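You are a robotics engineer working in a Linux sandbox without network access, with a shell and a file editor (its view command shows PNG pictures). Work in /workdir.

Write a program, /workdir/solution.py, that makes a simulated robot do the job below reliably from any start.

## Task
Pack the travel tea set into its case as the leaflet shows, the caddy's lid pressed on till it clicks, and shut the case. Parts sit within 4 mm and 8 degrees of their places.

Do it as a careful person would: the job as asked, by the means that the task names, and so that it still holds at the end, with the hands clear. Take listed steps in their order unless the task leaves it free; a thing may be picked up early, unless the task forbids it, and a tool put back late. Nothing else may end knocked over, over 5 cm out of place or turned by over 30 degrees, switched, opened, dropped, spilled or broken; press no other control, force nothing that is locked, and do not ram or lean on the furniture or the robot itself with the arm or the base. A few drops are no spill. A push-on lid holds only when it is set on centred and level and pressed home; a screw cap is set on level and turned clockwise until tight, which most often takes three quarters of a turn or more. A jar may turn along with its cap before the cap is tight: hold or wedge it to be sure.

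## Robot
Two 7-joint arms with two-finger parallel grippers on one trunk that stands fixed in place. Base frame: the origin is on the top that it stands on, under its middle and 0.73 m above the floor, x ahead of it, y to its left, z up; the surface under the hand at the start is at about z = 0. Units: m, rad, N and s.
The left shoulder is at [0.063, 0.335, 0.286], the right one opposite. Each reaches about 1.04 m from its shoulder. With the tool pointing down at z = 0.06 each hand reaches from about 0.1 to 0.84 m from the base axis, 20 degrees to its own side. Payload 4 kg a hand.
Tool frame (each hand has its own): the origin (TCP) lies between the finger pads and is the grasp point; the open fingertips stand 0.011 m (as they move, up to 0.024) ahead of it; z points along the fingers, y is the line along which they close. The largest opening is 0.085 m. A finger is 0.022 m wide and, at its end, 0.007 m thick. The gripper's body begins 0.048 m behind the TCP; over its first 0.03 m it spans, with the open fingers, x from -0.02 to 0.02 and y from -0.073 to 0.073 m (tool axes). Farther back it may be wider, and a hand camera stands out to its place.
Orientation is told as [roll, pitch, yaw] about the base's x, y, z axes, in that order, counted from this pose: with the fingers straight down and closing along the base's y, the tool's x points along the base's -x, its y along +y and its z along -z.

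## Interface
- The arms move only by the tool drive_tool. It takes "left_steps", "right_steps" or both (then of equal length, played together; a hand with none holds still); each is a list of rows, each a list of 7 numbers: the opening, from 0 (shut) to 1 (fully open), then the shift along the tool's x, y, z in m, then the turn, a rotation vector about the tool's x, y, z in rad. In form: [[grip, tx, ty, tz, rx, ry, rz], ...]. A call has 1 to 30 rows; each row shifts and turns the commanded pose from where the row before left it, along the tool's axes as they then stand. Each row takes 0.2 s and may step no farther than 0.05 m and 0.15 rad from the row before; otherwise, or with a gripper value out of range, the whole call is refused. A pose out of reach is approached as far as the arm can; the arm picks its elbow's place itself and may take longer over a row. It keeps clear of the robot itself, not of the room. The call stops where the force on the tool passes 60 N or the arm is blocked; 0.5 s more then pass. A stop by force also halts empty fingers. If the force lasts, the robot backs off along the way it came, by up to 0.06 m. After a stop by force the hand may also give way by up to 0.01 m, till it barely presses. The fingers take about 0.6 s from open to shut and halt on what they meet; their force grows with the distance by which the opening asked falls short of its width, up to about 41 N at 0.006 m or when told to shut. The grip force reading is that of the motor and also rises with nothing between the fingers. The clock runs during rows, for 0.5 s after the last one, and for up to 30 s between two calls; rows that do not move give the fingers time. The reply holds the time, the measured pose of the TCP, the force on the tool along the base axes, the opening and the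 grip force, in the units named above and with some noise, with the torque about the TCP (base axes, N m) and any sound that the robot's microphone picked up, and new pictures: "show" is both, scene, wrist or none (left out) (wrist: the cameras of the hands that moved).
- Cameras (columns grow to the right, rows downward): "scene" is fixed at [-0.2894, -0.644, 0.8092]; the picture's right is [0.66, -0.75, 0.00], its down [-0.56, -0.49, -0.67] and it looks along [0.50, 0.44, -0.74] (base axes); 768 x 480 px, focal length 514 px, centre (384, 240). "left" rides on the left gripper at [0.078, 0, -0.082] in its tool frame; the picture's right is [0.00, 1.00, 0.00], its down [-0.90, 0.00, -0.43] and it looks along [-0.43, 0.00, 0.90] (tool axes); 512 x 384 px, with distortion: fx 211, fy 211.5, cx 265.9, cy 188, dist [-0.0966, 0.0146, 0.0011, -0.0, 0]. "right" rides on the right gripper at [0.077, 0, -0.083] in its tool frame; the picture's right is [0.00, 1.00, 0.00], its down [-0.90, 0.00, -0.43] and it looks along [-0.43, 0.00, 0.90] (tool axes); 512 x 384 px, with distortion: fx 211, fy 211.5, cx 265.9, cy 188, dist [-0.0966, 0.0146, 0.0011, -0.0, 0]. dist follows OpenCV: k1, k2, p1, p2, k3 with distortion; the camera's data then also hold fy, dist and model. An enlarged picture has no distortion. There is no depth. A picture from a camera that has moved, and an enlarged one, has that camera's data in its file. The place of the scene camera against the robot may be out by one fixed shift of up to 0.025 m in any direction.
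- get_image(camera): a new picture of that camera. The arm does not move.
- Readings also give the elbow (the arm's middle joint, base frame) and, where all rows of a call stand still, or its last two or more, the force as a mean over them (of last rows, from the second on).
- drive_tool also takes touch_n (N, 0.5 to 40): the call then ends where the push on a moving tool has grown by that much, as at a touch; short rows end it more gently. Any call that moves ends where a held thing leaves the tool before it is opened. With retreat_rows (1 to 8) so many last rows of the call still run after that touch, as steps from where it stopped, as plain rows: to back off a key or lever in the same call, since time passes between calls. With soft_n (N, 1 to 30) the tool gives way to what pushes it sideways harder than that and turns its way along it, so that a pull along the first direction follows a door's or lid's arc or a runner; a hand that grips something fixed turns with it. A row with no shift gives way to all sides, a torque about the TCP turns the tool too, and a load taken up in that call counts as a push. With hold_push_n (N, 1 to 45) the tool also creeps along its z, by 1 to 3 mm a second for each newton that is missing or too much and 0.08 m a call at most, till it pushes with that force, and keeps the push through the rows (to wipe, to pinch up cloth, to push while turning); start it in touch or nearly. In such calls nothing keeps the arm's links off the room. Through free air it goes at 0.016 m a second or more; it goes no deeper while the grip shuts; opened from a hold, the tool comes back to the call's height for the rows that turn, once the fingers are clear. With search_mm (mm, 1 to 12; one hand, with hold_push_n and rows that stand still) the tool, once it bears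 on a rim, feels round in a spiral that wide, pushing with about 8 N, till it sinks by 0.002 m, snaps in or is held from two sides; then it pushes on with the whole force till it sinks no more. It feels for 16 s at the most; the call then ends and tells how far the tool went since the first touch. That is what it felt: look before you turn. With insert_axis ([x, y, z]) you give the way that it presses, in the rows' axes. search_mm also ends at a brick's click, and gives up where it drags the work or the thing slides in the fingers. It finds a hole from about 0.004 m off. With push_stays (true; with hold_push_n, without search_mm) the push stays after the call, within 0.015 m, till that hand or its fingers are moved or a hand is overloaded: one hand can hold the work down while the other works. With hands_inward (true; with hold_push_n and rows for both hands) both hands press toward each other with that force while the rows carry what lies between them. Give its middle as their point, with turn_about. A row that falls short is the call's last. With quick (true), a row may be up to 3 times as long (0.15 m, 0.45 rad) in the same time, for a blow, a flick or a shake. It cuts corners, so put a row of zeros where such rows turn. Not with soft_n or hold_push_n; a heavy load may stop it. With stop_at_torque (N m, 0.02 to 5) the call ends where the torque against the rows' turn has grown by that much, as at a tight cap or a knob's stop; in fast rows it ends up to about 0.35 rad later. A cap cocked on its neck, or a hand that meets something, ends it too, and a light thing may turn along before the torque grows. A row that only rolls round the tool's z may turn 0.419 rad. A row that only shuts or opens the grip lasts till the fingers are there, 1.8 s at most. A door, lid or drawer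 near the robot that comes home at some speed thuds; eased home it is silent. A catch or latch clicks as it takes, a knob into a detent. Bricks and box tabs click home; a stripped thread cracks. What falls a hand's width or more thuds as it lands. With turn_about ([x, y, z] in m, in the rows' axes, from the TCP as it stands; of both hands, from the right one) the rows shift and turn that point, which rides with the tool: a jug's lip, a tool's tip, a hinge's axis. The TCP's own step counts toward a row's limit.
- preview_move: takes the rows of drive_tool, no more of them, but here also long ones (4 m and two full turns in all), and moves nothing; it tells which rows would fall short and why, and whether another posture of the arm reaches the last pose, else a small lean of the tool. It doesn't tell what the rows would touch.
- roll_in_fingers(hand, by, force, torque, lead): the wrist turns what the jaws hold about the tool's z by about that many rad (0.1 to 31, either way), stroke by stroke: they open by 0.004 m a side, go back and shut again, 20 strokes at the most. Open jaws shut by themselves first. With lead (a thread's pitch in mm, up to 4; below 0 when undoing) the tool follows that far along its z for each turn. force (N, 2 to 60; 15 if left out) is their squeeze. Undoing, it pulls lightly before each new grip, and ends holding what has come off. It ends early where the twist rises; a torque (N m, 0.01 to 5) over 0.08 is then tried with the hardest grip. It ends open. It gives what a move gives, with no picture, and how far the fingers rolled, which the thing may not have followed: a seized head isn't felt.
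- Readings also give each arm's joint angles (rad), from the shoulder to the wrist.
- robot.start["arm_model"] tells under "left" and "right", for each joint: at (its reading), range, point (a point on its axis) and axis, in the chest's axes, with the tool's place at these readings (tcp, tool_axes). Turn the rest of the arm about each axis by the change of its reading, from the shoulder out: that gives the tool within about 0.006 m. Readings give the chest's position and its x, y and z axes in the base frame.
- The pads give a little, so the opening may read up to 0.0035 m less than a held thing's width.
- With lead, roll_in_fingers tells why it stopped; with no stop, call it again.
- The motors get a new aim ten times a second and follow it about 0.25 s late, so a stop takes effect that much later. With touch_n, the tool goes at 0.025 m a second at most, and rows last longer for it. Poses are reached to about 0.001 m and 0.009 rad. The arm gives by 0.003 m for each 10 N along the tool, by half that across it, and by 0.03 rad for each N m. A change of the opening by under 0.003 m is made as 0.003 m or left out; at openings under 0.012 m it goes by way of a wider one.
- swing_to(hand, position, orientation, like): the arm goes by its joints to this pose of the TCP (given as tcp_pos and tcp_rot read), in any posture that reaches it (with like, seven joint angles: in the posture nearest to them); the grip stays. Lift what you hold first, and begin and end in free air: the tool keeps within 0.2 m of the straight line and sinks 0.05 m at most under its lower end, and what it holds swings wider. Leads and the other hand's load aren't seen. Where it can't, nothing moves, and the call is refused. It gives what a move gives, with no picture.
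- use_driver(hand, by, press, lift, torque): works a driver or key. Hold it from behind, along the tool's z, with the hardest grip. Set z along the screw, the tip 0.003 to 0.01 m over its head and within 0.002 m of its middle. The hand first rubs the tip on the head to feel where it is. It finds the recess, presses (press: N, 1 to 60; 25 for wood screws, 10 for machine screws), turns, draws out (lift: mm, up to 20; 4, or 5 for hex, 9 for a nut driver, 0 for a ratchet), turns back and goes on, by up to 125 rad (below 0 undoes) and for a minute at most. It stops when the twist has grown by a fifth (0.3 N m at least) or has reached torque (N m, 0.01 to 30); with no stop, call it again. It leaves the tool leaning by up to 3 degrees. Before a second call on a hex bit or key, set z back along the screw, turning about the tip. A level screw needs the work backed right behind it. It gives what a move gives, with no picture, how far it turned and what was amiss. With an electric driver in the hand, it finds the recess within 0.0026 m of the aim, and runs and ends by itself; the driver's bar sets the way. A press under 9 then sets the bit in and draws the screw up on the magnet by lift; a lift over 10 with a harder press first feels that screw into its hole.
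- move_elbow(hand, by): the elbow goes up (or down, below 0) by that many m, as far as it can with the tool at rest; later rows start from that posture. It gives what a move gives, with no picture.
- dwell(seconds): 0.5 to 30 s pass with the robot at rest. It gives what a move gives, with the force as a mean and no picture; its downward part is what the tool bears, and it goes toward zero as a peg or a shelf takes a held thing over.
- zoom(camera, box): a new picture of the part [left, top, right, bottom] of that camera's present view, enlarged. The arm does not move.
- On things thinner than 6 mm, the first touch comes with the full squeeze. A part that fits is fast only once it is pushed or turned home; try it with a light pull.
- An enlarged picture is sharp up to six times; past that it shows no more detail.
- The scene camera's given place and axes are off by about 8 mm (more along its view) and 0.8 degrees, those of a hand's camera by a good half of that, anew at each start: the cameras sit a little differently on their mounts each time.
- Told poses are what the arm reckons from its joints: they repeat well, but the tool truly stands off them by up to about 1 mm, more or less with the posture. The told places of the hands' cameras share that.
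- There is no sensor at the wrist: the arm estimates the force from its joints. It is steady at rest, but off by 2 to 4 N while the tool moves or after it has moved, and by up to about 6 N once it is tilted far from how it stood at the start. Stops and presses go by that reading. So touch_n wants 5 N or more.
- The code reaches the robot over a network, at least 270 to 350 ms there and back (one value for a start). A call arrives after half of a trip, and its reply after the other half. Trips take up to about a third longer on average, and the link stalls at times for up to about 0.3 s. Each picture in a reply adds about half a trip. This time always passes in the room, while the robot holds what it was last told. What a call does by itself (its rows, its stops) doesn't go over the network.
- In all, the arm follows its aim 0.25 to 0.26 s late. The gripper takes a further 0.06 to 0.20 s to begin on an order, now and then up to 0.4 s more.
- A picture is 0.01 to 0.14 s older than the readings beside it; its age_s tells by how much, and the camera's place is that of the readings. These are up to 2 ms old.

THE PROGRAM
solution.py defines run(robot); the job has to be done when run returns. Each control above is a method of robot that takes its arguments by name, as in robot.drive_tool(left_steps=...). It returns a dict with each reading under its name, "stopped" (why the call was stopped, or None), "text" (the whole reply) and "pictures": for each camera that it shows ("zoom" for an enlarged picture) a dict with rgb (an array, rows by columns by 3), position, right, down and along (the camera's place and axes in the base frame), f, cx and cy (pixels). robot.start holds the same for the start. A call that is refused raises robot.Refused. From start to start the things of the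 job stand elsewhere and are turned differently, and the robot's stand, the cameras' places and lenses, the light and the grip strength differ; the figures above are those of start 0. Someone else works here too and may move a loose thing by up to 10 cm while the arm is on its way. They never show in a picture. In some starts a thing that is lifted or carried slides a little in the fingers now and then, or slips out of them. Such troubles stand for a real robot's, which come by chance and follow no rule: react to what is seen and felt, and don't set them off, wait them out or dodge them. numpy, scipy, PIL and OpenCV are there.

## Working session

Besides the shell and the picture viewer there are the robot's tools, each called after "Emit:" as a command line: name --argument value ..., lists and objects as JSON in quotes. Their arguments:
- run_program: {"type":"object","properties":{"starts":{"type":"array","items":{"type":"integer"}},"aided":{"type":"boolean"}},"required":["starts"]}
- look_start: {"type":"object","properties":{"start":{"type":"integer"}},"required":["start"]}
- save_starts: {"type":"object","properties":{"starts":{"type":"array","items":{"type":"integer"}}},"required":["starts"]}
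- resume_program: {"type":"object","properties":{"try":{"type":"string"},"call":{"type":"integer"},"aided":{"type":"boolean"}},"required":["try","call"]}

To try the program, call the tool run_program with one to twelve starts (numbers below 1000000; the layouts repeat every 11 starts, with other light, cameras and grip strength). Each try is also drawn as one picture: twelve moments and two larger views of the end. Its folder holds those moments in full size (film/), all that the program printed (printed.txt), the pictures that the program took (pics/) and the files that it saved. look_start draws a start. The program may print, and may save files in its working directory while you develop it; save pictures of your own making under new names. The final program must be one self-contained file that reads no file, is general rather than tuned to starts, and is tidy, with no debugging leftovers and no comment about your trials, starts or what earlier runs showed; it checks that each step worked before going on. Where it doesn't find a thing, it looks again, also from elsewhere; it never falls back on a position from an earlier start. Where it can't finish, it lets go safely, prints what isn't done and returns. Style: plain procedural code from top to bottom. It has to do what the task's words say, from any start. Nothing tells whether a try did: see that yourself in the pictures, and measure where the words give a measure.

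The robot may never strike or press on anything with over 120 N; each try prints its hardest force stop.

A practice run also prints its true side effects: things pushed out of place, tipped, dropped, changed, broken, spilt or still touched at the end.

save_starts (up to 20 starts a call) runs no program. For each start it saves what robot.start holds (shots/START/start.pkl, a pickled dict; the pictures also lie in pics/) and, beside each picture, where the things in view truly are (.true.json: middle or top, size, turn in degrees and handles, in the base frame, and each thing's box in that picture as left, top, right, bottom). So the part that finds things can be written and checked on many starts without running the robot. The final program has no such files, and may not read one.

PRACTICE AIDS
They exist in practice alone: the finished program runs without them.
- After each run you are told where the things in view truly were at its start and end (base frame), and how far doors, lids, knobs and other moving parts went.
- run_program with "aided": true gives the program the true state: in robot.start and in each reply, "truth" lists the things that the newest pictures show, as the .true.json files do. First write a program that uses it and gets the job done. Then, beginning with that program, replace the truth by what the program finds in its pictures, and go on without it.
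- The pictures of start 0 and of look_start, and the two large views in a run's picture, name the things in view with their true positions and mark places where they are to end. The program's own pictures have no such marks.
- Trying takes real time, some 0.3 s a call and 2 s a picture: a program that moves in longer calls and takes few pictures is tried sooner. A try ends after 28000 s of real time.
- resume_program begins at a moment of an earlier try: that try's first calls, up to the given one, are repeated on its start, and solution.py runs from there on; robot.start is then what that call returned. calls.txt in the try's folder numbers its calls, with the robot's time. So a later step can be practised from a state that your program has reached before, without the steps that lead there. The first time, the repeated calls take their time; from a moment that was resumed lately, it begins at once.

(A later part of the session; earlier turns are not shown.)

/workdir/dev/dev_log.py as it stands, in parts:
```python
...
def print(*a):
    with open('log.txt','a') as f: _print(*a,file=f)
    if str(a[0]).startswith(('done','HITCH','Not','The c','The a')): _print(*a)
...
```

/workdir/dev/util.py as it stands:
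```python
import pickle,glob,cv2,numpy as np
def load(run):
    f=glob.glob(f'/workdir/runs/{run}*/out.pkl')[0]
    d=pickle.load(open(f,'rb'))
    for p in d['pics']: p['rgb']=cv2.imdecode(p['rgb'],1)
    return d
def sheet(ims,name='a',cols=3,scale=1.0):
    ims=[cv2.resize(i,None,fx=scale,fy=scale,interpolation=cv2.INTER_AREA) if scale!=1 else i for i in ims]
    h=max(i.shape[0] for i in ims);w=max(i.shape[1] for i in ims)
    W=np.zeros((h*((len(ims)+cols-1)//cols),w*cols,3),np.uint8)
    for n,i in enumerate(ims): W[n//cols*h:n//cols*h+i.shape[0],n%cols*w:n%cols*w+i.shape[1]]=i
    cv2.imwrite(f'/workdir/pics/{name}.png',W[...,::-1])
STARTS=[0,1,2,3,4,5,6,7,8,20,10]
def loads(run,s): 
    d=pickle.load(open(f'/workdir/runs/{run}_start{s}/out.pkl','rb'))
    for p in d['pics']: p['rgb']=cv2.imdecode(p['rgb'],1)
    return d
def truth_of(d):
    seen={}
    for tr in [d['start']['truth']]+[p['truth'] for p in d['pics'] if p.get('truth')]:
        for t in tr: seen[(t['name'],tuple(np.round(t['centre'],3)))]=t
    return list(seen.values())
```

Emit:
run_program --starts '[200,201,202,203,204,205,206,207,208,209,210]'

```text
start 200: the program ran to its end; ended at 822 s after 429 calls; force stops 0; side effects: none; picture: runs/031_start200/film.png
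truly, at the start (base frame, m): travel tea case middle [0.309, -0.123, 0.015], turned -163.0 degrees; little clay pot middle [0.381, 0.195, 0.032], turned -18.0 degrees; infuser basket middle [0.407, 0.301, 0.024], turned -147.0 degrees; clay pot lid middle [0.276, 0.191, 0.02], turned -59.0 degrees; glass tea pitcher middle [0.413, -0.34, 0.039], turned -90.0 degrees; small tea caddy middle [0.4, -0.418, 0.036], turned 175.0 degrees; small clay cup middle [0.291, 0.305, 0.024], turned -124.0 degrees; small clay cup middle [0.233, 0.087, 0.02], turned -19.0 degrees; small clay cup middle [0.245, -0.33, 0.024], turned -90.0 degrees; bamboo tea scoop middle [0.201, -0.425, 0.013], turned -110.0 degrees; caddy lid middle [0.327, -0.492, 0.016], turned 51.0 degrees; travel tea case lid middle [0.349, -0.253, 0.093], turned to 108.0 degrees (shut 0.0, open 108.0); tea set leaflet middle [0.613, 0.278, 0.133], turned -87.0 degrees; first tea set board middle [0.337, 0.211, 0.004], turned -88.0 degrees; second tea set board middle [0.333, -0.4, 0.004], turned -90.0 degrees
truly, at the end (base frame, m): travel tea case middle [0.31, -0.125, 0.015], turned -163.0 degrees; little clay pot middle [0.386, -0.129, 0.032], turned -163.0 degrees; infuser basket middle [0.387, -0.128, 0.041], turned -158.0 degrees; clay pot lid middle [0.387, -0.128, 0.062], turned -28.0 degrees; small clay cup middle [0.383, -0.059, 0.024], turned -168.0 degrees; small clay cup middle [0.312, -0.081, 0.024], turned -33.0 degrees
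truly, parts that move: travel tea case lid turns from 0 (shut) to 108 (open) degrees: 108 at the start, -0 to 108 on the way, -0 at the end
Hitch: the case's lid is not where it was
The tea set is packed and the case is shut.

start 201: the program ran to its end; ended at 955 s after 531 calls; force stops 0; side effects: none; picture: runs/031_start201/film.png
truly, at the start (base frame, m): travel tea case middle [0.263, -0.236, 0.015], turned -88.0 degrees; infuser basket middle [0.363, 0.227, 0.02], turned -169.0 degrees; clay pot lid middle [0.281, -0.037, 0.012], turned 166.0 degrees; glass tea pitcher middle [0.195, -0.41, 0.039], turned 88.0 degrees; small tea caddy middle [0.394, -0.531, 0.036], turned -101.0 degrees; small clay cup middle [0.257, 0.213, 0.024], turned 152.0 degrees; small clay cup middle [0.375, -0.037, 0.016], turned -157.0 degrees; small clay cup middle [0.195, -0.489, 0.024], turned 138.0 degrees; small clay cup middle [0.28, -0.469, 0.024], turned -56.0 degrees; bamboo tea scoop middle [0.287, -0.614, 0.014], turned 96.0 degrees; tea set leaflet middle [0.551, 0.041, 0.133], turned -87.0 degrees; travel tea case lid middle [0.398, -0.232, 0.093], turned to 108.0 degrees (shut 0.0, open 108.0); second tea set board middle [0.283, -0.5, 0.004], turned -90.0 degrees; first tea set board middle [0.283, 0.11, 0.004], turned -90.0 degrees
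truly, at the end (base frame, m): travel tea case middle [0.258, -0.236, 0.015], turned -89.0 degrees; infuser basket middle [0.283, -0.164, 0.041], turned 8.0 degrees; small clay cup middle [0.217, -0.224, 0.024], turned 177.0 degrees; second tea set board middle [0.283, -0.5, 0.004], turned -90.0 degrees
truly, parts that move: travel tea case lid turns from 0 (shut) to 108 (open) degrees: 108 at the start, -0 to 108 on the way, -0 at the end
The tea set is packed and the case is shut.

start 202: the program ran to its end; ended at 746 s after 403 calls; force stops 0; side effects: none; picture: runs/031_start202/film.png
truly, at the start (base frame, m): travel tea case middle [0.291, -0.235, 0.015], turned -87.0 degrees; little clay pot middle [0.423, 0.125, 0.032], turned -104.0 degrees; infuser basket middle [0.46, 0.217, 0.024], turned -3.0 degrees; clay pot lid middle [0.248, 0.014, 0.02], turned -148.0 degrees; glass tea pitcher middle [0.428, -0.417, 0.039], turned 162.0 degrees; small tea caddy middle [0.397, -0.619, 0.033], turned 103.0 degrees; small clay cup middle [0.246, 0.142, 0.024], turned 144.0 degrees; small clay cup middle [0.341, -0.036, 0.016], turned -83.0 degrees; small clay cup middle [0.245, -0.43, 0.024], turned -90.0 degrees; small clay cup middle [0.314, -0.449, 0.024], turned 176.0 degrees; bamboo tea scoop middle [0.214, -0.596, 0.016], turned -71.0 degrees; caddy lid middle [0.289, -0.574, 0.016], turned 92.0 degrees; travel tea case lid middle [0.426, -0.228, 0.093], turned to 108.0 degrees (shut 0.0, open 108.0); first tea set board middle [0.352, 0.114, 0.004], turned -88.0 degrees; second tea set board middle [0.333, -0.5, 0.004], turned -90.0 degrees; tea set leaflet middle [0.605, 0.176, 0.133], turned -87.0 degrees
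truly, at the end (base frame, m): travel tea case middle [0.286, -0.233, 0.015], turned -87.0 degrees; little clay pot middle [0.308, -0.16, 0.032], turned -87.0 degrees; infuser basket middle [0.308, -0.158, 0.041], turned -56.0 degrees; clay pot lid middle [0.308, -0.158, 0.062], turned -146.0 degrees; glass tea pitcher middle [0.315, -0.258, 0.039], turned -87.0 degrees; small clay cup middle [0.239, -0.145, 0.024], turned 101.0 degrees; small clay cup middle [0.243, -0.221, 0.024], turned -80.0 degrees; small clay cup middle [0.239, -0.145, 0.034], turned -122.0 degrees; second tea set board middle [0.333, -0.5, 0.004], turned -90.0 degrees
truly, parts that move: travel tea case lid turns from 0 (shut) to 108 (open) degrees: 108 at the start, -0 to 108 on the way, -0 at the end
The tea set is packed and the case is shut.

start 203: the program ran to its end; ended at 754 s after 398 calls; force stops 0; side effects: none; picture: runs/031_start203/film.png
truly, at the start (base frame, m): travel tea case middle [0.253, -0.17, 0.015], turned -179.0 degrees; little clay pot middle [0.214, 0.024, 0.032], turned -71.0 degrees; infuser basket middle [0.332, 0.197, 0.024], turned 136.0 degrees; clay pot lid middle [0.316, -0.037, 0.012], turned -36.0 degrees; glass tea pitcher middle [0.313, -0.44, 0.039], turned -90.0 degrees; small tea caddy middle [0.365, -0.53, 0.033], turned 167.0 degrees; small clay cup middle [0.158, 0.157, 0.024], turned 93.0 degrees; small clay cup middle [0.111, -0.017, 0.016], turned 124.0 degrees; small clay cup middle [0.145, -0.43, 0.024], turned -90.0 degrees; small clay cup middle [0.228, -0.43, 0.024], turned -90.0 degrees; bamboo tea scoop middle [0.213, -0.518, 0.016], turned 15.0 degrees; caddy lid middle [0.286, -0.604, 0.016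], turned 34.0 degrees; tea set leaflet middle [0.491, 0.097, 0.133], turned -92.0 degrees; travel tea case lid middle [0.256, -0.305, 0.093], turned to 108.0 degrees (shut 0.0, open 108.0); second tea set board middle [0.233, -0.5, 0.004], turned -90.0 degrees
truly, at the end (base frame, m): travel tea case middle [0.252, -0.17, 0.015], turned -179.0 degrees; infuser basket middle [0.324, -0.194, 0.041], turned 122.0 degrees; clay pot lid middle [0.324, -0.194, 0.062], turned -51.0 degrees; second tea set board middle [0.233, -0.5, 0.004], turned -90.0 degrees
truly, parts that move: travel tea case lid turns from 0 (shut) to 108 (open) degrees: 108 at the start, -0 to 108 on the way, -0 at the end
The tea set is packed and the case is shut.

start 204: the program ran to its end; ended at 817 s after 439 calls; force stops 0; side effects: none; picture: runs/031_start204/film.png
truly, at the start (base frame, m): travel tea case middle [0.277, -0.19, 0.015], turned 172.0 degrees; little clay pot middle [0.271, 0.181, 0.032], turned 91.0 degrees; infuser basket middle [0.415, 0.262, 0.02], turned 175.0 degrees; clay pot lid middle [0.281, 0.011, 0.012], turned 114.0 degrees; glass tea pitcher middle [0.363, -0.39, 0.039], turned -90.0 degrees; small tea caddy middle [0.281, -0.465, 0.036], turned 94.0 degrees; small clay cup middle [0.333, 0.277, 0.021], turned -85.0 degrees; small clay cup middle [0.198, 0.086, 0.024], turned 4.0 degrees; small clay cup middle [0.199, -0.359, 0.024], turned -107.0 degrees; small clay cup middle [0.278, -0.38, 0.024], turned -90.0 degrees; bamboo tea scoop middle [0.174, -0.46, 0.016], turned -163.0 degrees; caddy lid middle [0.278, -0.536, 0.016], turned 59.0 degrees; travel tea case lid middle [0.259, -0.324, 0.093], turned to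 108.0 degrees (shut 0.0, open 108.0); tea set leaflet middle [0.545, 0.182, 0.133], turned -90.0 degrees; first tea set board middle [0.283, 0.16, 0.004], turned -90.0 degrees; second tea set board middle [0.283, -0.45, 0.004], turned -90.0 degrees
truly, at the end (base frame, m): travel tea case middle [0.276, -0.19, 0.015], turned 172.0 degrees; little clay pot middle [0.343, -0.226, 0.032], turned 172.0 degrees; infuser basket middle [0.344, -0.225, 0.041], turned 106.0 degrees; clay pot lid middle [0.344, -0.226, 0.062], turned 47.0 degrees; small clay cup middle [0.297, -0.15, 0.024], turned 72.0 degrees; small clay cup middle [0.371, -0.162, 0.024], turned -33.0 degrees; second tea set board middle [0.283, -0.45, 0.004], turned -90.0 degrees
truly, parts that move: travel tea case lid turns from 0 (shut) to 108 (open) degrees: 108 at the start, -0 to 108 on the way, -0 at the end
The tea set is packed and the case is shut.

start 205: the program ran to its end; ended at 850 s after 437 calls; force stops 0; side effects: none; picture: runs/031_start205/film.png
truly, at the start (base frame, m): travel tea case middle [0.32, -0.122, 0.015], turned -168.0 degrees; little clay pot middle [0.409, 0.14, 0.032], turned 90.0 degrees; infuser basket middle [0.449, 0.31, 0.024], turned -171.0 degrees; clay pot lid middle [0.328, 0.22, 0.02], turned -90.0 degrees; glass tea pitcher middle [0.418, -0.358, 0.039], turned -23.0 degrees; small tea caddy middle [0.343, -0.422, 0.036], turned 79.0 degrees; small clay cup middle [0.372, 0.324, 0.021], turned 28.0 degrees; small clay cup middle [0.235, 0.199, 0.024], turned -164.0 degrees; small clay cup middle [0.245, -0.33, 0.024], turned -90.0 degrees; small clay cup middle [0.33, -0.349, 0.024], turned -100.0 degrees; bamboo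 tea scoop middle [0.271, -0.496, 0.016], turned 88.0 degrees; caddy lid middle [0.34, -0.503, 0.016], turned 66.0 degrees; travel tea case lid middle [0.349, -0.255, 0.093], turned to 108.0 degrees (shut 0.0, open 108.0); tea set leaflet middle [0.616, 0.193, 0.133], turned -87.0 degrees; second tea set board middle [0.333, -0.4, 0.004], turned -90.0 degrees; first tea set board middle [0.333, 0.21, 0.004], turned -90.0 degrees
truly, at the end (base frame, m): travel tea case middle [0.32, -0.123, 0.015], turned -168.0 degrees; little clay pot middle [0.395, -0.134, 0.032], turned -168.0 degrees; infuser basket middle [0.397, -0.134, 0.041], turned 145.0 degrees; clay pot lid middle [0.396, -0.134, 0.062], turned -76.0 degrees; small clay cup middle [0.4, -0.064, 0.034], turned -119.0 degrees; small clay cup middle [0.4, -0.064, 0.024], turned 165.0 degrees
truly, parts that move: travel tea case lid turns from 0 (shut) to 108 (open) degrees: 108 at the start, -0 to 108 on the way, -0 at the end
The tea set is packed and the case is shut.

start 206: the program ran to its end; ended at 906 s after 455 calls; force stops 0; side effects: none; picture: runs/031_start206/film.png
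truly, at the start (base frame, m): travel tea case middle [0.471, -0.329, 0.015], turned 110.0 degrees; little clay pot middle [0.308, -0.028, 0.024], turned 161.0 degrees; infuser basket middle [0.244, 0.2, 0.024], turned -90.0 degrees; clay pot lid middle [0.148, 0.124, 0.02], turned -16.0 degrees; glass tea pitcher middle [0.324, -0.519, 0.039], turned -146.0 degrees; small tea caddy middle [0.318, -0.737, 0.028], turned 84.0 degrees; small clay cup middle [0.113, 0.224, 0.016], turned 129.0 degrees; small clay cup middle [0.182, 0.004, 0.024], turned -21.0 degrees; small clay cup middle [0.155, -0.472, 0.024], turned -94.0 degrees; small clay cup middle [0.26, -0.5, 0.024], turned -178.0 degrees; caddy lid middle [0.222, -0.624, 0.016], turned -139.0 degrees; travel tea case lid middle [0.343, -0.376, 0.093], turned to 108.0 degrees (shut 0.0, open 108.0); tea set leaflet middle [0.5, 0.171, 0.133], turned -89.0 degrees; second tea set board middle [0.245, -0.569, 0.004], turned -96.0 degrees; first tea set board middle [0.234, 0.108, 0.004], turned -82.0 degrees
truly, at the end (base frame, m): travel tea case middle [0.473, -0.33, 0.015], turned 110.0 degrees; little clay pot middle [0.473, -0.406, 0.032], turned 110.0 degrees; second tea set board middle [0.245, -0.569, 0.004], turned -96.0 degrees
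truly, parts that move: travel tea case lid turns from 0 (shut) to 108 (open) degrees: 108 at the start, -0 to 108 on the way, -0 at the end
Hitch: a part slipped out of the fingers
Hitch: a part slipped out of the fingers
The tea set is packed and the case is shut.

start 207: the program ran to its end; ended at 766 s after 422 calls; force stops 0; side effects: none; picture: runs/031_start207/film.png
truly, at the start (base frame, m): travel tea case middle [0.282, -0.137, 0.015], turned -92.0 degrees; little clay pot middle [0.409, 0.235, 0.032], turned 174.0 degrees; infuser basket middle [0.461, 0.329, 0.021], turned -70.0 degrees; clay pot lid middle [0.217, 0.067, 0.012], turned -53.0 degrees; glass tea pitcher middle [0.422, -0.341, 0.039], turned -86.0 degrees; small tea caddy middle [0.433, -0.491, 0.036], turned 169.0 degrees; small clay cup middle [0.271, 0.328, 0.021], turned -76.0 degrees; small clay cup middle [0.249, 0.225, 0.024], turned 141.0 degrees; small clay cup middle [0.254, -0.343, 0.024], turned -86.0 degrees; small clay cup middle [0.349, -0.357, 0.024], turned 146.0 degrees; bamboo tea scoop middle [0.266, -0.49, 0.016], turned -93.0 degrees; caddy lid middle [0.354, -0.468, 0.016], turned -64.0 degrees; travel tea case lid middle [0.418, -0.142, 0.093], turned to 108.0 degrees (shut 0.0, open 108.0); tea set leaflet middle [0.625, 0.256, 0.133], turned -92.0 degrees; first tea set board middle [0.337, 0.214, 0.004], turned -89.0 degrees; second tea set board middle [0.346, -0.407, 0.004], turned -86.0 degrees
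truly, at the end (base frame, m): travel tea case middle [0.283, -0.137, 0.015], turned -92.0 degrees; little clay pot middle [0.312, -0.067, 0.032], turned -92.0 degrees; infuser basket middle [0.313, -0.067, 0.041], turned 177.0 degrees; clay pot lid middle [0.313, -0.066, 0.062], turned -70.0 degrees; small clay cup middle [0.243, -0.122, 0.034], turned 130.0 degrees; small clay cup middle [0.245, -0.045, 0.024], turned 101.0 degrees; small clay cup middle [0.242, -0.122, 0.024], turned -172.0 degrees
truly, parts that move: travel tea case lid turns from 0 (shut) to 108 (open) degrees: 108 at the start, -0 to 108 on the way, -0 at the end
The tea set is packed and the case is shut.

start 208: the program ran to its end; ended at 766 s after 419 calls; force stops 0; side effects: none; picture: runs/031_start208/film.png
truly, at the start (base frame, m): travel tea case middle [0.282, -0.237, 0.015], turned -82.0 degrees; little clay pot middle [0.277, -0.032, 0.024], turned 96.0 degrees; infuser basket middle [0.436, 0.156, 0.024], turned -134.0 degrees; clay pot lid middle [0.416, 0.004, 0.02], turned 124.0 degrees; glass tea pitcher middle [0.413, -0.44, 0.039], turned -90.0 degrees; small tea caddy middle [0.31, -0.595, 0.036], turned -123.0 degrees; small clay cup middle [0.267, 0.145, 0.024], turned -16.0 degrees; small clay cup middle [0.232, -0.466, 0.024], turned 173.0 degrees; small clay cup middle [0.328, -0.43, 0.024], turned -90.0 degrees; bamboo tea scoop middle [0.205, -0.583, 0.014], turned 53.0 degrees; caddy lid middle [0.431, -0.573, 0.016], turned 172.0 degrees; tea set leaflet middle [0.61, 0.13, 0.133], turned -90.0 degrees; second tea set board middle [0.333, -0.5, 0.004], turned -90.0 degrees; travel tea case lid middle [0.416, -0.219, 0.093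], turned to 108.0 degrees (shut 0.0, open 108.0); first tea set board middle [0.341, 0.107, 0.004], turned -92.0 degrees
truly, at the end (base frame, m): travel tea case middle [0.277, -0.237, 0.015], turned -83.0 degrees; little clay pot middle [0.294, -0.163, 0.032], turned -82.0 degrees; infuser basket middle [0.294, -0.162, 0.041], turned 175.0 degrees; clay pot lid middle [0.294, -0.162, 0.062], turned 116.0 degrees; glass tea pitcher middle [0.309, -0.258, 0.039], turned -83.0 degrees; small clay cup middle [0.233, -0.228, 0.024], turned -35.0 degrees; second tea set board middle [0.333, -0.5, 0.004], turned -90.0 degrees
truly, parts that move: travel tea case lid turns from 0 (shut) to 108 (open) degrees: 108 at the start, -0 to 108 on the way, -0 at the end
The tea set is packed and the case is shut.

start 209: the program ran to its end; ended at 872 s after 477 calls; force stops 0; side effects: none; picture: runs/031_start209/film.png
truly, at the start (base frame, m): travel tea case middle [0.215, -0.223, 0.015], turned -89.0 degrees; little clay pot middle [0.243, -0.021, 0.026], turned -72.0 degrees; infuser basket middle [0.236, 0.199, 0.024], turned 61.0 degrees; clay pot lid middle [0.224, 0.098, 0.02], turned 51.0 degrees; glass tea pitcher middle [0.317, -0.427, 0.039], turned -33.0 degrees; small tea caddy middle [0.351, -0.539, 0.036], turned 72.0 degrees; small clay cup middle [0.126, 0.178, 0.024], turned 92.0 degrees; small clay cup middle [0.136, 0.087, 0.024], turned 168.0 degrees; small clay cup middle [0.157, -0.458, 0.024], turned -19.0 degrees; small clay cup middle [0.228, -0.43, 0.024], turned -90.0 degrees; bamboo tea scoop middle [0.104, -0.551, 0.013], turned 69.0 degrees; caddy lid middle [0.231, -0.585, 0.016], turned -130.0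 degrees; travel tea case lid middle [0.351, -0.222, 0.093], turned to 108.0 degrees (shut 0.0, open 108.0); tea set leaflet middle [0.487, 0.171, 0.133], turned -90.0 degrees; first tea set board middle [0.233, 0.11, 0.004], turned -90.0 degrees; second tea set board middle [0.233, -0.5, 0.004], turned -90.0 degrees
truly, at the end (base frame, m): travel tea case middle [0.215, -0.226, 0.015], turned -90.0 degrees; little clay pot middle [0.241, -0.154, 0.032], turned -89.0 degrees; infuser basket middle [0.24, -0.152, 0.041], turned 33.0 degrees; clay pot lid middle [0.24, -0.153, 0.062], turned 6.0 degrees; glass tea pitcher middle [0.245, -0.251, 0.039], turned -90.0 degrees; small clay cup middle [0.173, -0.137, 0.034], turned -57.0 degrees; second tea set board middle [0.233, -0.5, 0.004], turned -90.0 degrees
truly, parts that move: travel tea case lid turns from 0 (shut) to 108 (open) degrees: 108 at the start, -0 to 108 on the way, -0 at the end
The tea set is packed and the case is shut.

start 210: the program ran to its end; ended at 843 s after 444 calls; force stops 0; side effects: none; picture: runs/031_start210/film.png
truly, at the start (base frame, m): travel tea case middle [0.236, -0.112, 0.015], turned 177.0 degrees; little clay pot middle [0.378, 0.175, 0.032], turned -54.0 degrees; infuser basket middle [0.388, 0.349, 0.024], turned 136.0 degrees; clay pot lid middle [0.285, 0.128, 0.012], turned -72.0 degrees; glass tea pitcher middle [0.363, -0.29, 0.039], turned -90.0 degrees; small tea caddy middle [0.181, -0.351, 0.036], turned 154.0 degrees; small clay cup middle [0.219, 0.354, 0.024], turned -155.0 degrees; small clay cup middle [0.177, 0.114, 0.016], turned -15.0 degrees; small clay cup middle [0.195, -0.28, 0.024], turned -90.0 degrees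; small clay cup middle [0.278, -0.28, 0.024], turned -90.0 degrees; bamboo tea scoop middle [0.231, -0.442, 0.016], turned -9.0 degrees; caddy lid middle [0.364, -0.419, 0.016], turned -89.0 degrees; tea set leaflet middle [0.557, 0.262, 0.133], turned -87.0 degrees; travel tea case lid middle [0.23, -0.248, 0.093], turned to 108.0 degrees (shut 0.0, open 108.0); first tea set board middle [0.283, 0.26, 0.004], turned -90.0 degrees; second tea set board middle [0.283, -0.35, 0.004], turned -90.0 degrees
truly, at the end (base frame, m): travel tea case middle [0.235, -0.113, 0.015], turned 178.0 degrees; little clay pot middle [0.305, -0.143, 0.032], turned 178.0 degrees; infuser basket middle [0.305, -0.143, 0.041], turned 119.0 degrees; clay pot lid middle [0.305, -0.144, 0.062], turned -60.0 degrees; glass tea pitcher middle [0.209, -0.141, 0.039], turned 178.0 degrees; small clay cup middle [0.25, -0.073, 0.024], turned -42.0 degrees; small clay cup middle [0.327, -0.076, 0.024], turned -46.0 degrees
truly, parts that move: travel tea case lid turns from 0 (shut) to 108 (open) degrees: 108 at the start, -0 to 108 on the way, -0 at the end
Hitch: the infuser could not be gripped
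Hitch: a part slipped out of the fingers
The tea set is packed and the case is shut.
```

View /workdir/runs/031_start200/film.png

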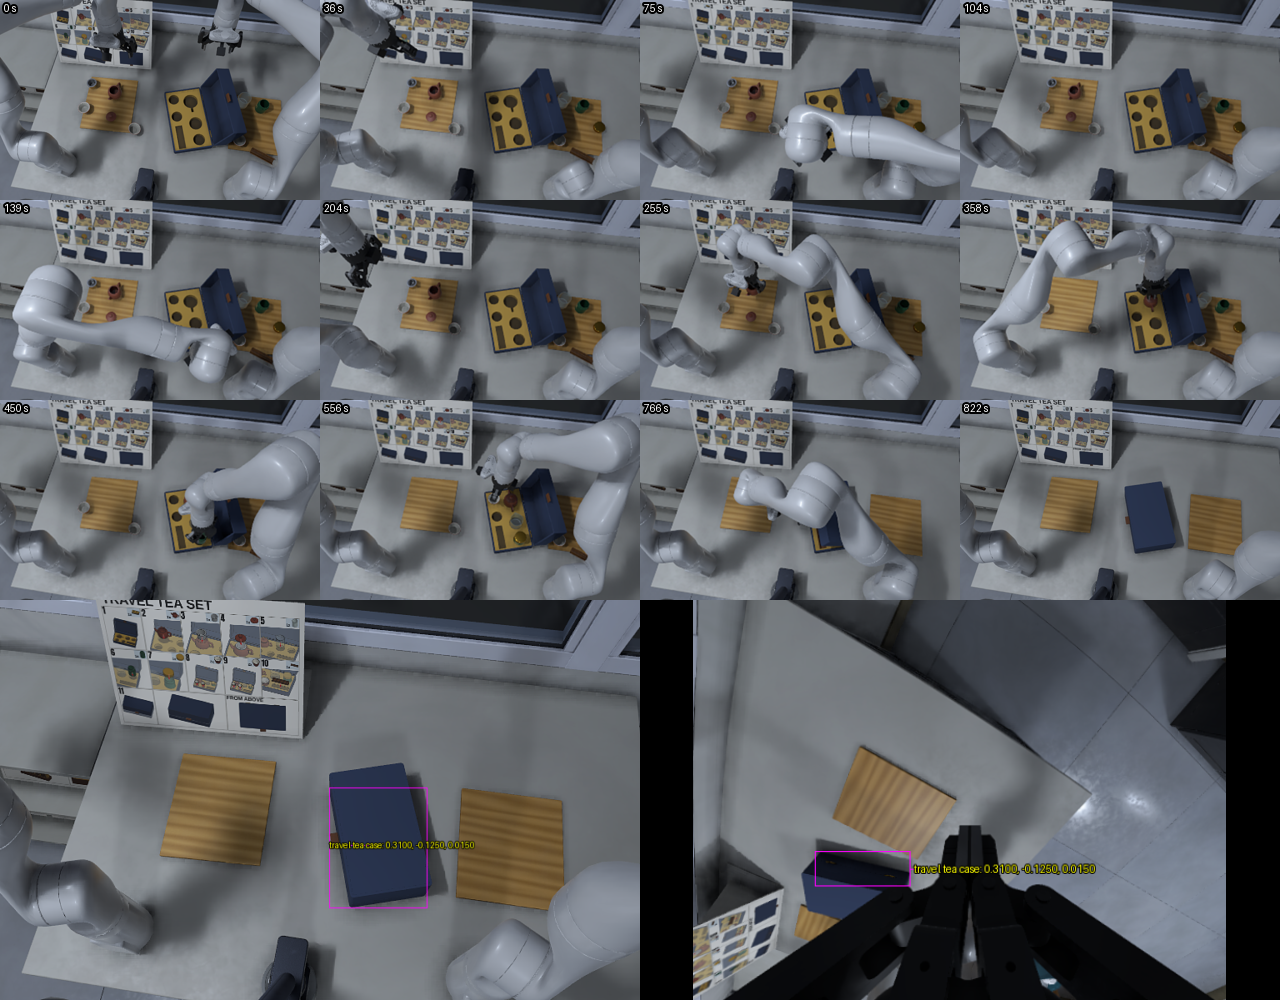

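```bash
cd /workdir/runs; ls 031_start200 031_start200/film; ls 031_start200/pics | tail -30; tail -50 031_start200/calls.txt | cut -c1-200; cat ../dev/pv.py
```

```text
031_start200:
calls.txt
film
film.png
pics
printed.txt
solution.py

031_start200/film:
00_0s.png
01_36s.png
02_75s.png
03_104s.png
04_139s.png
05_204s.png
06_255s.png
07_358s.png
08_450s.png
09_556s.png
10_766s.png
11_822s.png
417_zoom.json
417_zoom.png
427_zoom.json
427_zoom.png
430_zoom.json
430_zoom.png
431_zoom.json
431_zoom.png
432_zoom.json
432_zoom.png
433_zoom.json
433_zoom.png
434_zoom.json
434_zoom.png
435_zoom.json
435_zoom.png
436_zoom.json
436_zoom.png
443_zoom.json
443_zoom.png
455_zoom.json
455_zoom.png
465_zoom.json
465_zoom.png
468_zoom.json
468_zoom.png
469_zoom.json
469_zoom.png
472_zoom.json
472_zoom.png
380 720.0 s drive_tool
381 720.3 s zoom
382 725.6 s drive_tool
383 725.9 s zoom
384 726.4 s zoom
385 726.8 s zoom
386 727.9 s zoom
387 728.4 s zoom
388 728.8 s zoom
389 729.3 s zoom
390 730.8 s drive_tool
391 736.0 s drive_tool
392 738.0 s drive_tool
393 742.1 s move_elbow
394 744.8 s drive_tool
395 746.4 s move_elbow
396 746.7 s zoom
397 748.7 s drive_tool
398 750.9 s drive_tool
399 752.6 s drive_tool
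400 759.5 s drive_tool
401 766.3 s drive_tool
402 771.3 s drive_tool
403 773.6 s drive_tool
404 775.5 s drive_tool
405 777.5 s drive_tool
406 779.7 s drive_tool
407 780.0 s zoom
408 781.6 s drive_tool
409 784.6 s drive_tool
410 785.6 s drive_tool
411 789.0 s drive_tool
412 790.2 s drive_tool
413 791.4 s drive_tool
414 792.6 s drive_tool
415 795.2 s drive_tool
416 799.3 s drive_tool
417 799.6 s zoom
418 801.2 s drive_tool
419 803.6 s drive_tool
420 803.9 s zoom
421 806.6 s zoom
422 808.4 s drive_tool
423 808.7 s zoom
424 811.7 s drive_tool
425 813.7 s drive_tool
426 814.8 s move_elbow
427 818.1 s swing_to
428 820.1 s drive_tool
429 822.0 s drive_tool
# pv.py RUN START call call ... -> sheet of that run's zoom pictures
import sys,glob,cv2,numpy as np
from util import sheet
run,s=sys.argv[1:3];d=f'/workdir/runs/{run}_start{s}'
zc=[int(l.split()[0]) for l in open(d+'/calls.txt') if 'zoom' in l];fs=sorted(f for f in glob.glob(d+'/pics/*.png') if '/000_' not in f)
ims=[]
for c in map(int,sys.argv[3:]):
    im=cv2.imread(fs[zc.index(c)])[...,::-1];im=(255*(im/255)**0.7).astype(np.uint8).copy();cv2.putText(im,str(c),(4,20),0,0.7,(255,255,0),2);ims.append(cv2.resize(im,(448,336)))
sheet(ims,'a',3);print(len(zc),len(fs),[fs[zc.index(int(c))].split('/')[-1] for c in sys.argv[3:]])
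```

```bash
cd /workdir/dev; python pv.py 031 200 383 396 407 417 420 421 423
```

```text
112 112 ['430_zoom.png', '443_zoom.png', '455_zoom.png', '465_zoom.png', '468_zoom.png', '469_zoom.png', '472_zoom.png']
```

View /workdir/pics/a.png

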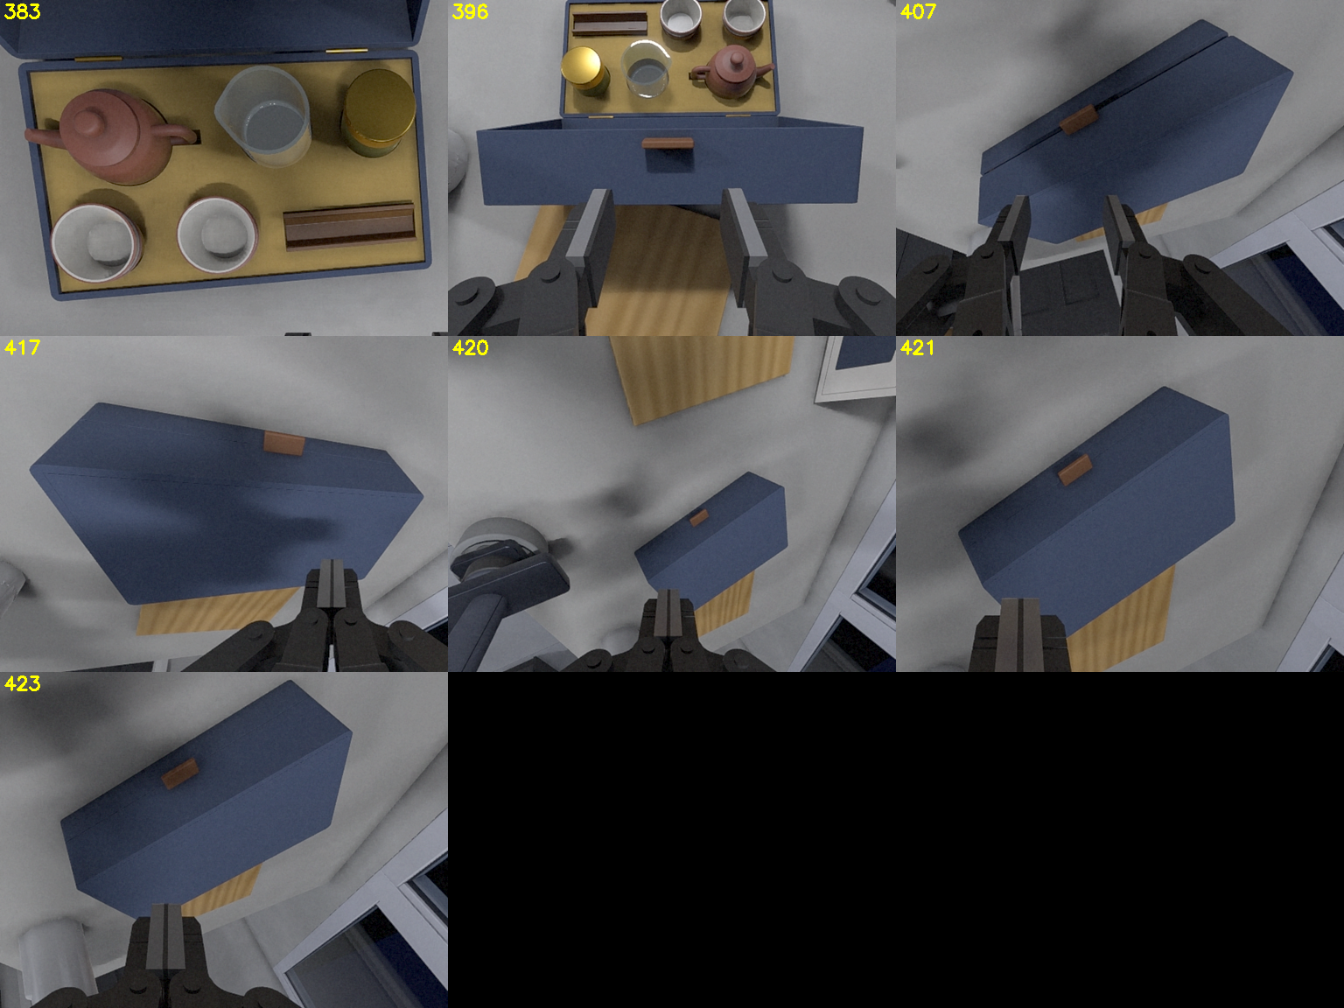

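```bash
cd /workdir/dev; cat > lastlook.py <<'E'
# lastlook.py RUN STARTS -> the last look into the open case of each try
import sys,glob,cv2,numpy as np
from util import sheet
run=sys.argv[1];ims=[]
for s in sys.argv[2:]:
    d=f'/workdir/runs/{run}_start{s}';L=[l.split() for l in open(d+'/calls.txt') if l.split() and l.split()[0].isdigit()]
    zc=[int(l[0]) for l in L if l[-1]=='zoom'];fs=sorted(f for f in glob.glob(d+'/pics/*.png') if '/000_' not in f)
    runs=[c for c in zc if all(c+k in zc for k in range(7)) and c-1 not in zc]
    c=runs[-1] if runs else zc[-1]
    im=cv2.imread(fs[zc.index(c)])[...,::-1];im=(255*(im/255)**0.7).astype(np.uint8).copy();cv2.putText(im,f'{s}:{c}',(4,20),0,0.7,(255,255,0),2);ims.append(cv2.resize(im,(448,336)))
sheet(ims,'a',3)
E
python lastlook.py 031 201 202 203 204 205 206 207 208 209 210
```

```text
(no output)
```

View /workdir/pics/a.png

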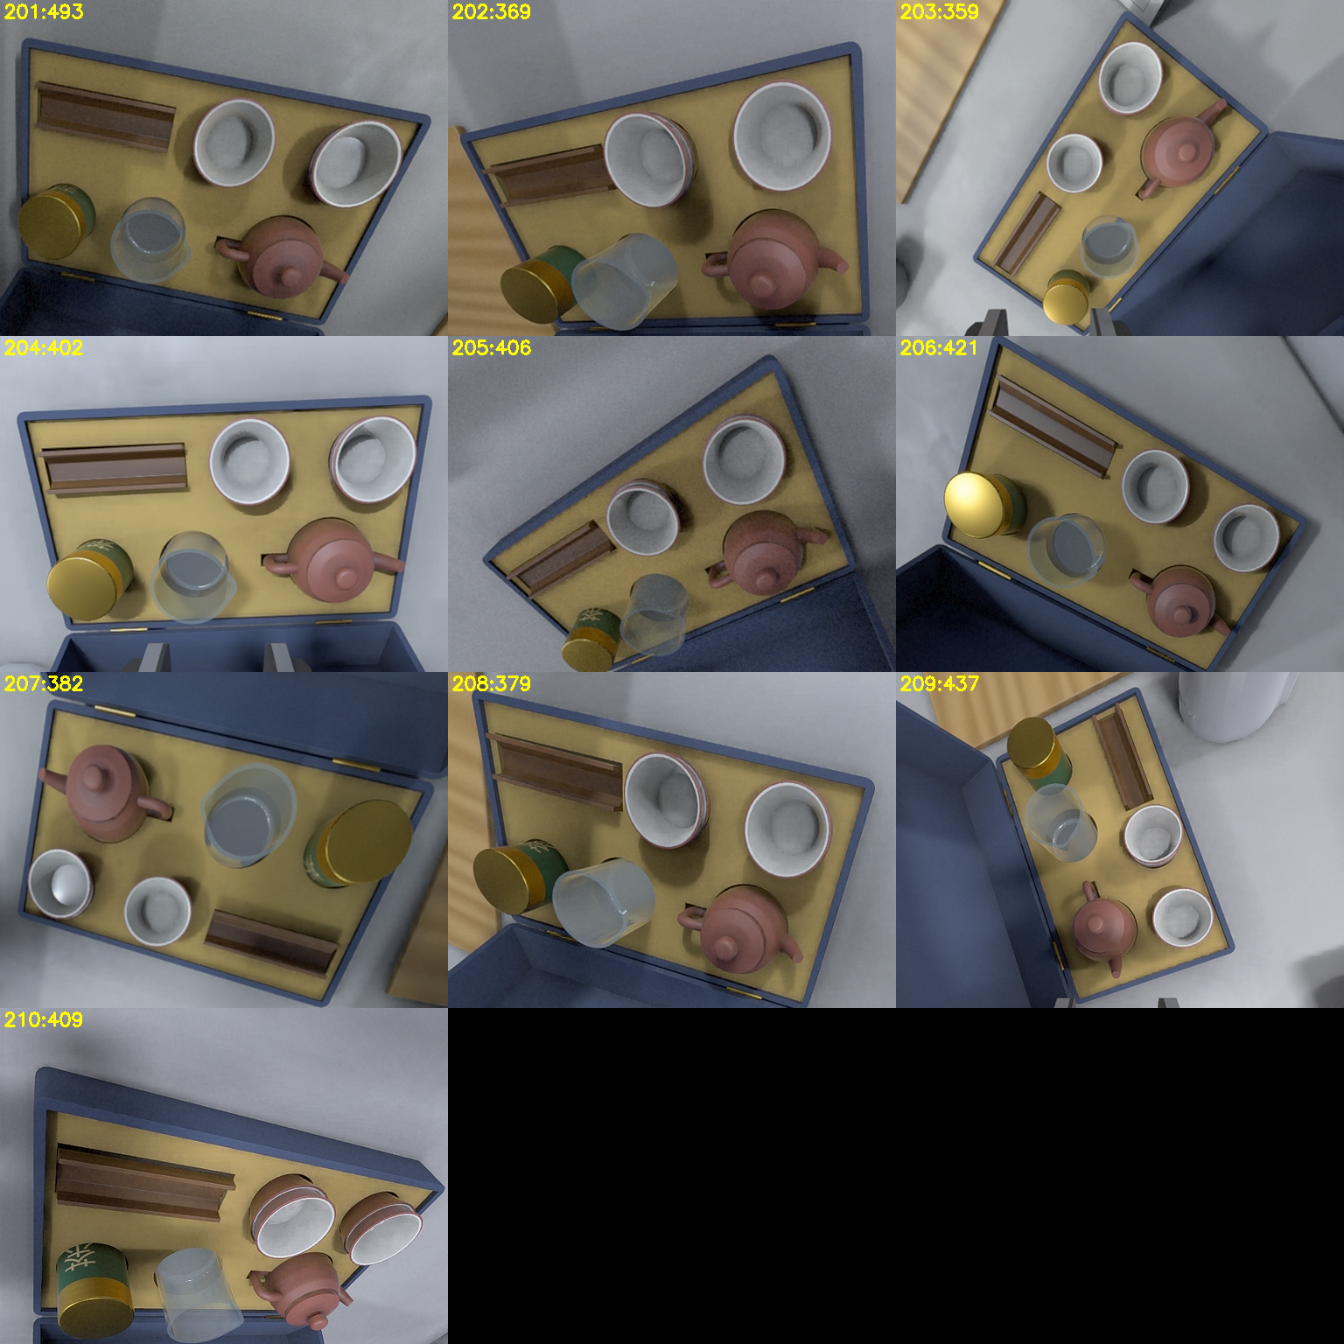

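```bash
cd /workdir/dev; cat > ends.py <<'E'
import sys,glob,cv2,numpy as np
from util import sheet
run=sys.argv[1];ims=[]
for s in sys.argv[2:]:
    im=cv2.imread(sorted(glob.glob(f'/workdir/runs/{run}_start{s}/film/*.png'))[-1])[...,::-1].copy();im=cv2.resize(im,(448,280));cv2.putText(im,s,(4,40),0,0.7,(255,255,0),2);ims.append(im)
sheet(ims,'b',3)
E
python ends.py 031 201 202 203 204 205 206 207 208 209 210; cat ../runs/031_start206/printed.txt ../runs/031_start210/printed.txt; head -5 ../runs/031_start206/calls.txt; grep -n "slipped" -B12 -A6 src/60_robot.py | head -60
```

```text
Hitch: a part slipped out of the fingers
Hitch: a part slipped out of the fingers
The tea set is packed and the case is shut.
Hitch: the infuser could not be gripped
Hitch: a part slipped out of the fingers
The tea set is packed and the case is shut.
1 1.3 s drive_tool
2 2.4 s drive_tool
3 10.8 s swing_to
4 12.5 s drive_tool
5 15.2 s drive_tool
28-    """Leads the working hand through the poses, a row for each. Returns why it stopped early, or None."""
29-    hand = state['hand']
30-    for chunk in np.split(poses, range(30, len(poses), 30)):
31-        steps = inv(np.concatenate([[aim()], chunk[:-1]])) @ chunk
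32-        rows = np.c_[np.full(len(chunk), state['grip'][hand] / FULL_OPENING), origin(steps) / 1000, turn_of(steps)]
33-        stopped = call('drive_tool', **{hand + '_steps': rows.tolist()}, **options)['stopped']
34-        path = between([aim(), *chunk], 0.2, 0.002) if stopped else chunk[-1:]
35-        state['aim'][hand] = path[np.argmin(np.dot([1, 100], apart(path, tool_pose())))]
36-        if 'now the measured' in str(stopped):
37-            state['aim'][hand] = tool_pose()
38-        if state['load'] and ('left the tool' in str(stopped) or jaw_gap() < 4.5):
39-            state['load'], state['missed'] = None, (origin(tool_pose()), True)
40:            raise RuntimeError('a part slipped out of the fingers')
41-        if stopped:
42-            return stopped
43-    return None
44-
45-
46-def set_grip(opening):
```

View /workdir/pics/b.png

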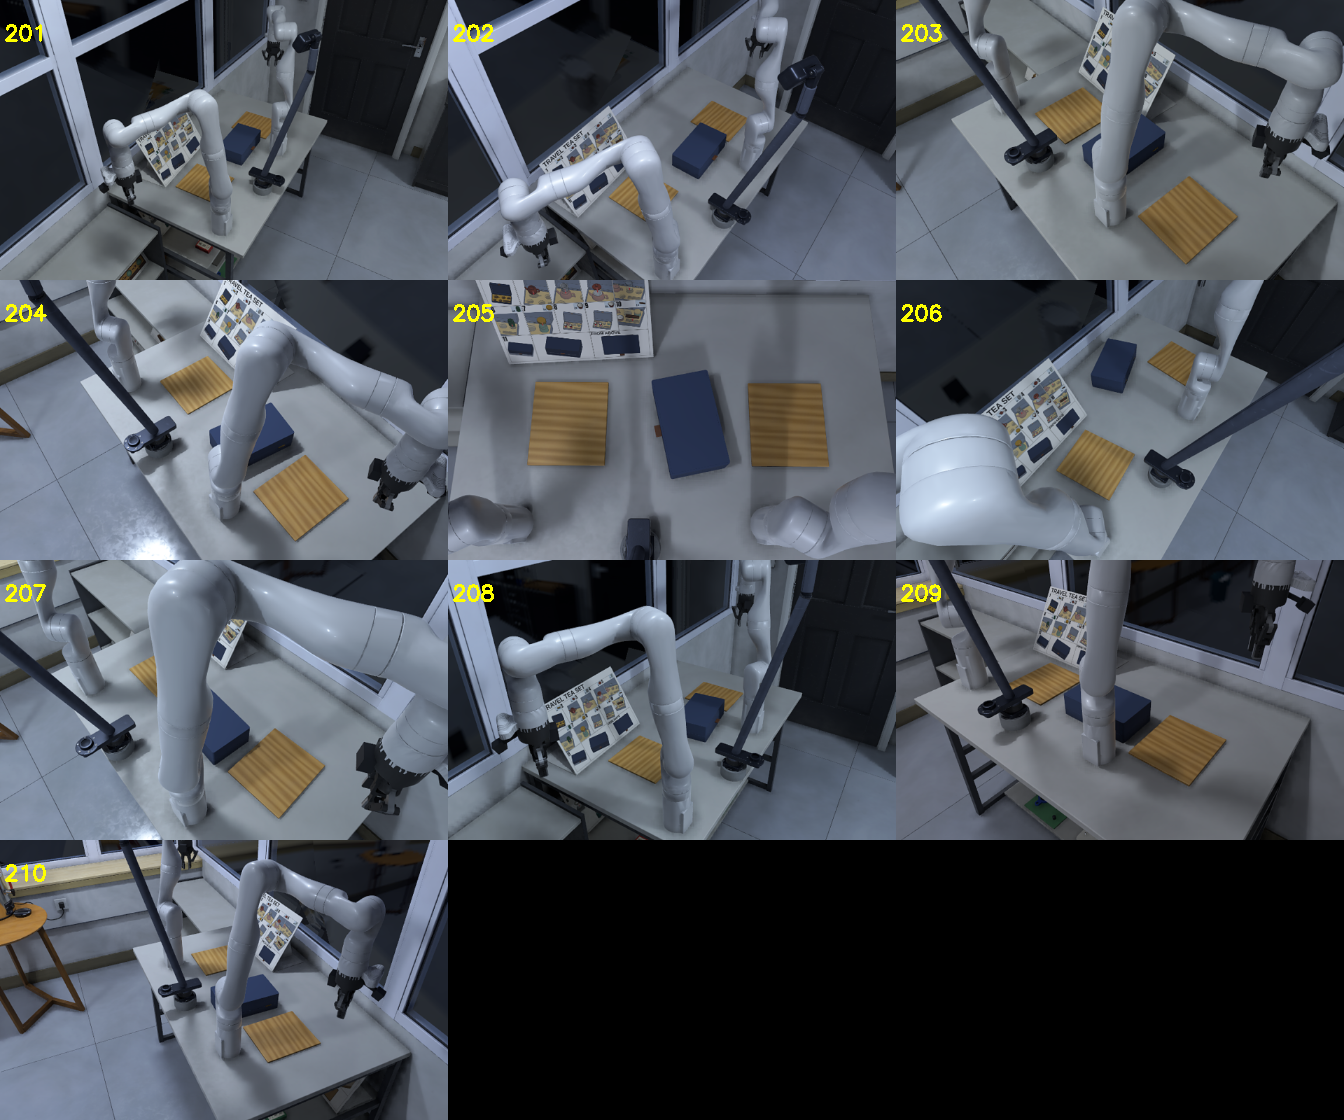

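```bash
cd /workdir/dev; cat > contact.py <<'E'
# contact.py RUN START FROM TO -> small sheet of the zoom pictures in that range of calls
import sys,glob,cv2,numpy as np
from util import sheet
run,s,a,b=sys.argv[1:5];d=f'/workdir/runs/{run}_start{s}'
zc=[int(l.split()[0]) for l in open(d+'/calls.txt') if 'zoom' in l];fs=sorted(f for f in glob.glob(d+'/pics/*.png') if '/000_' not in f)
ims=[]
for c,f in zip(zc,fs):
    if int(a)<=c<=int(b):
        im=cv2.imread(f)[...,::-1];im=cv2.resize((255*(im/255)**0.7).astype(np.uint8),(192,144),interpolation=cv2.INTER_AREA);cv2.putText(im,str(c),(3,14),0,0.5,(255,255,0),1,cv2.LINE_AA);ims.append(im)
sheet(ims,sys.argv[5] if len(sys.argv)>5 else 'a',7);print(len(ims))
E
python contact.py 031 210 95 410 a; python contact.py 031 206 95 420 b
```

```text
73
74
```

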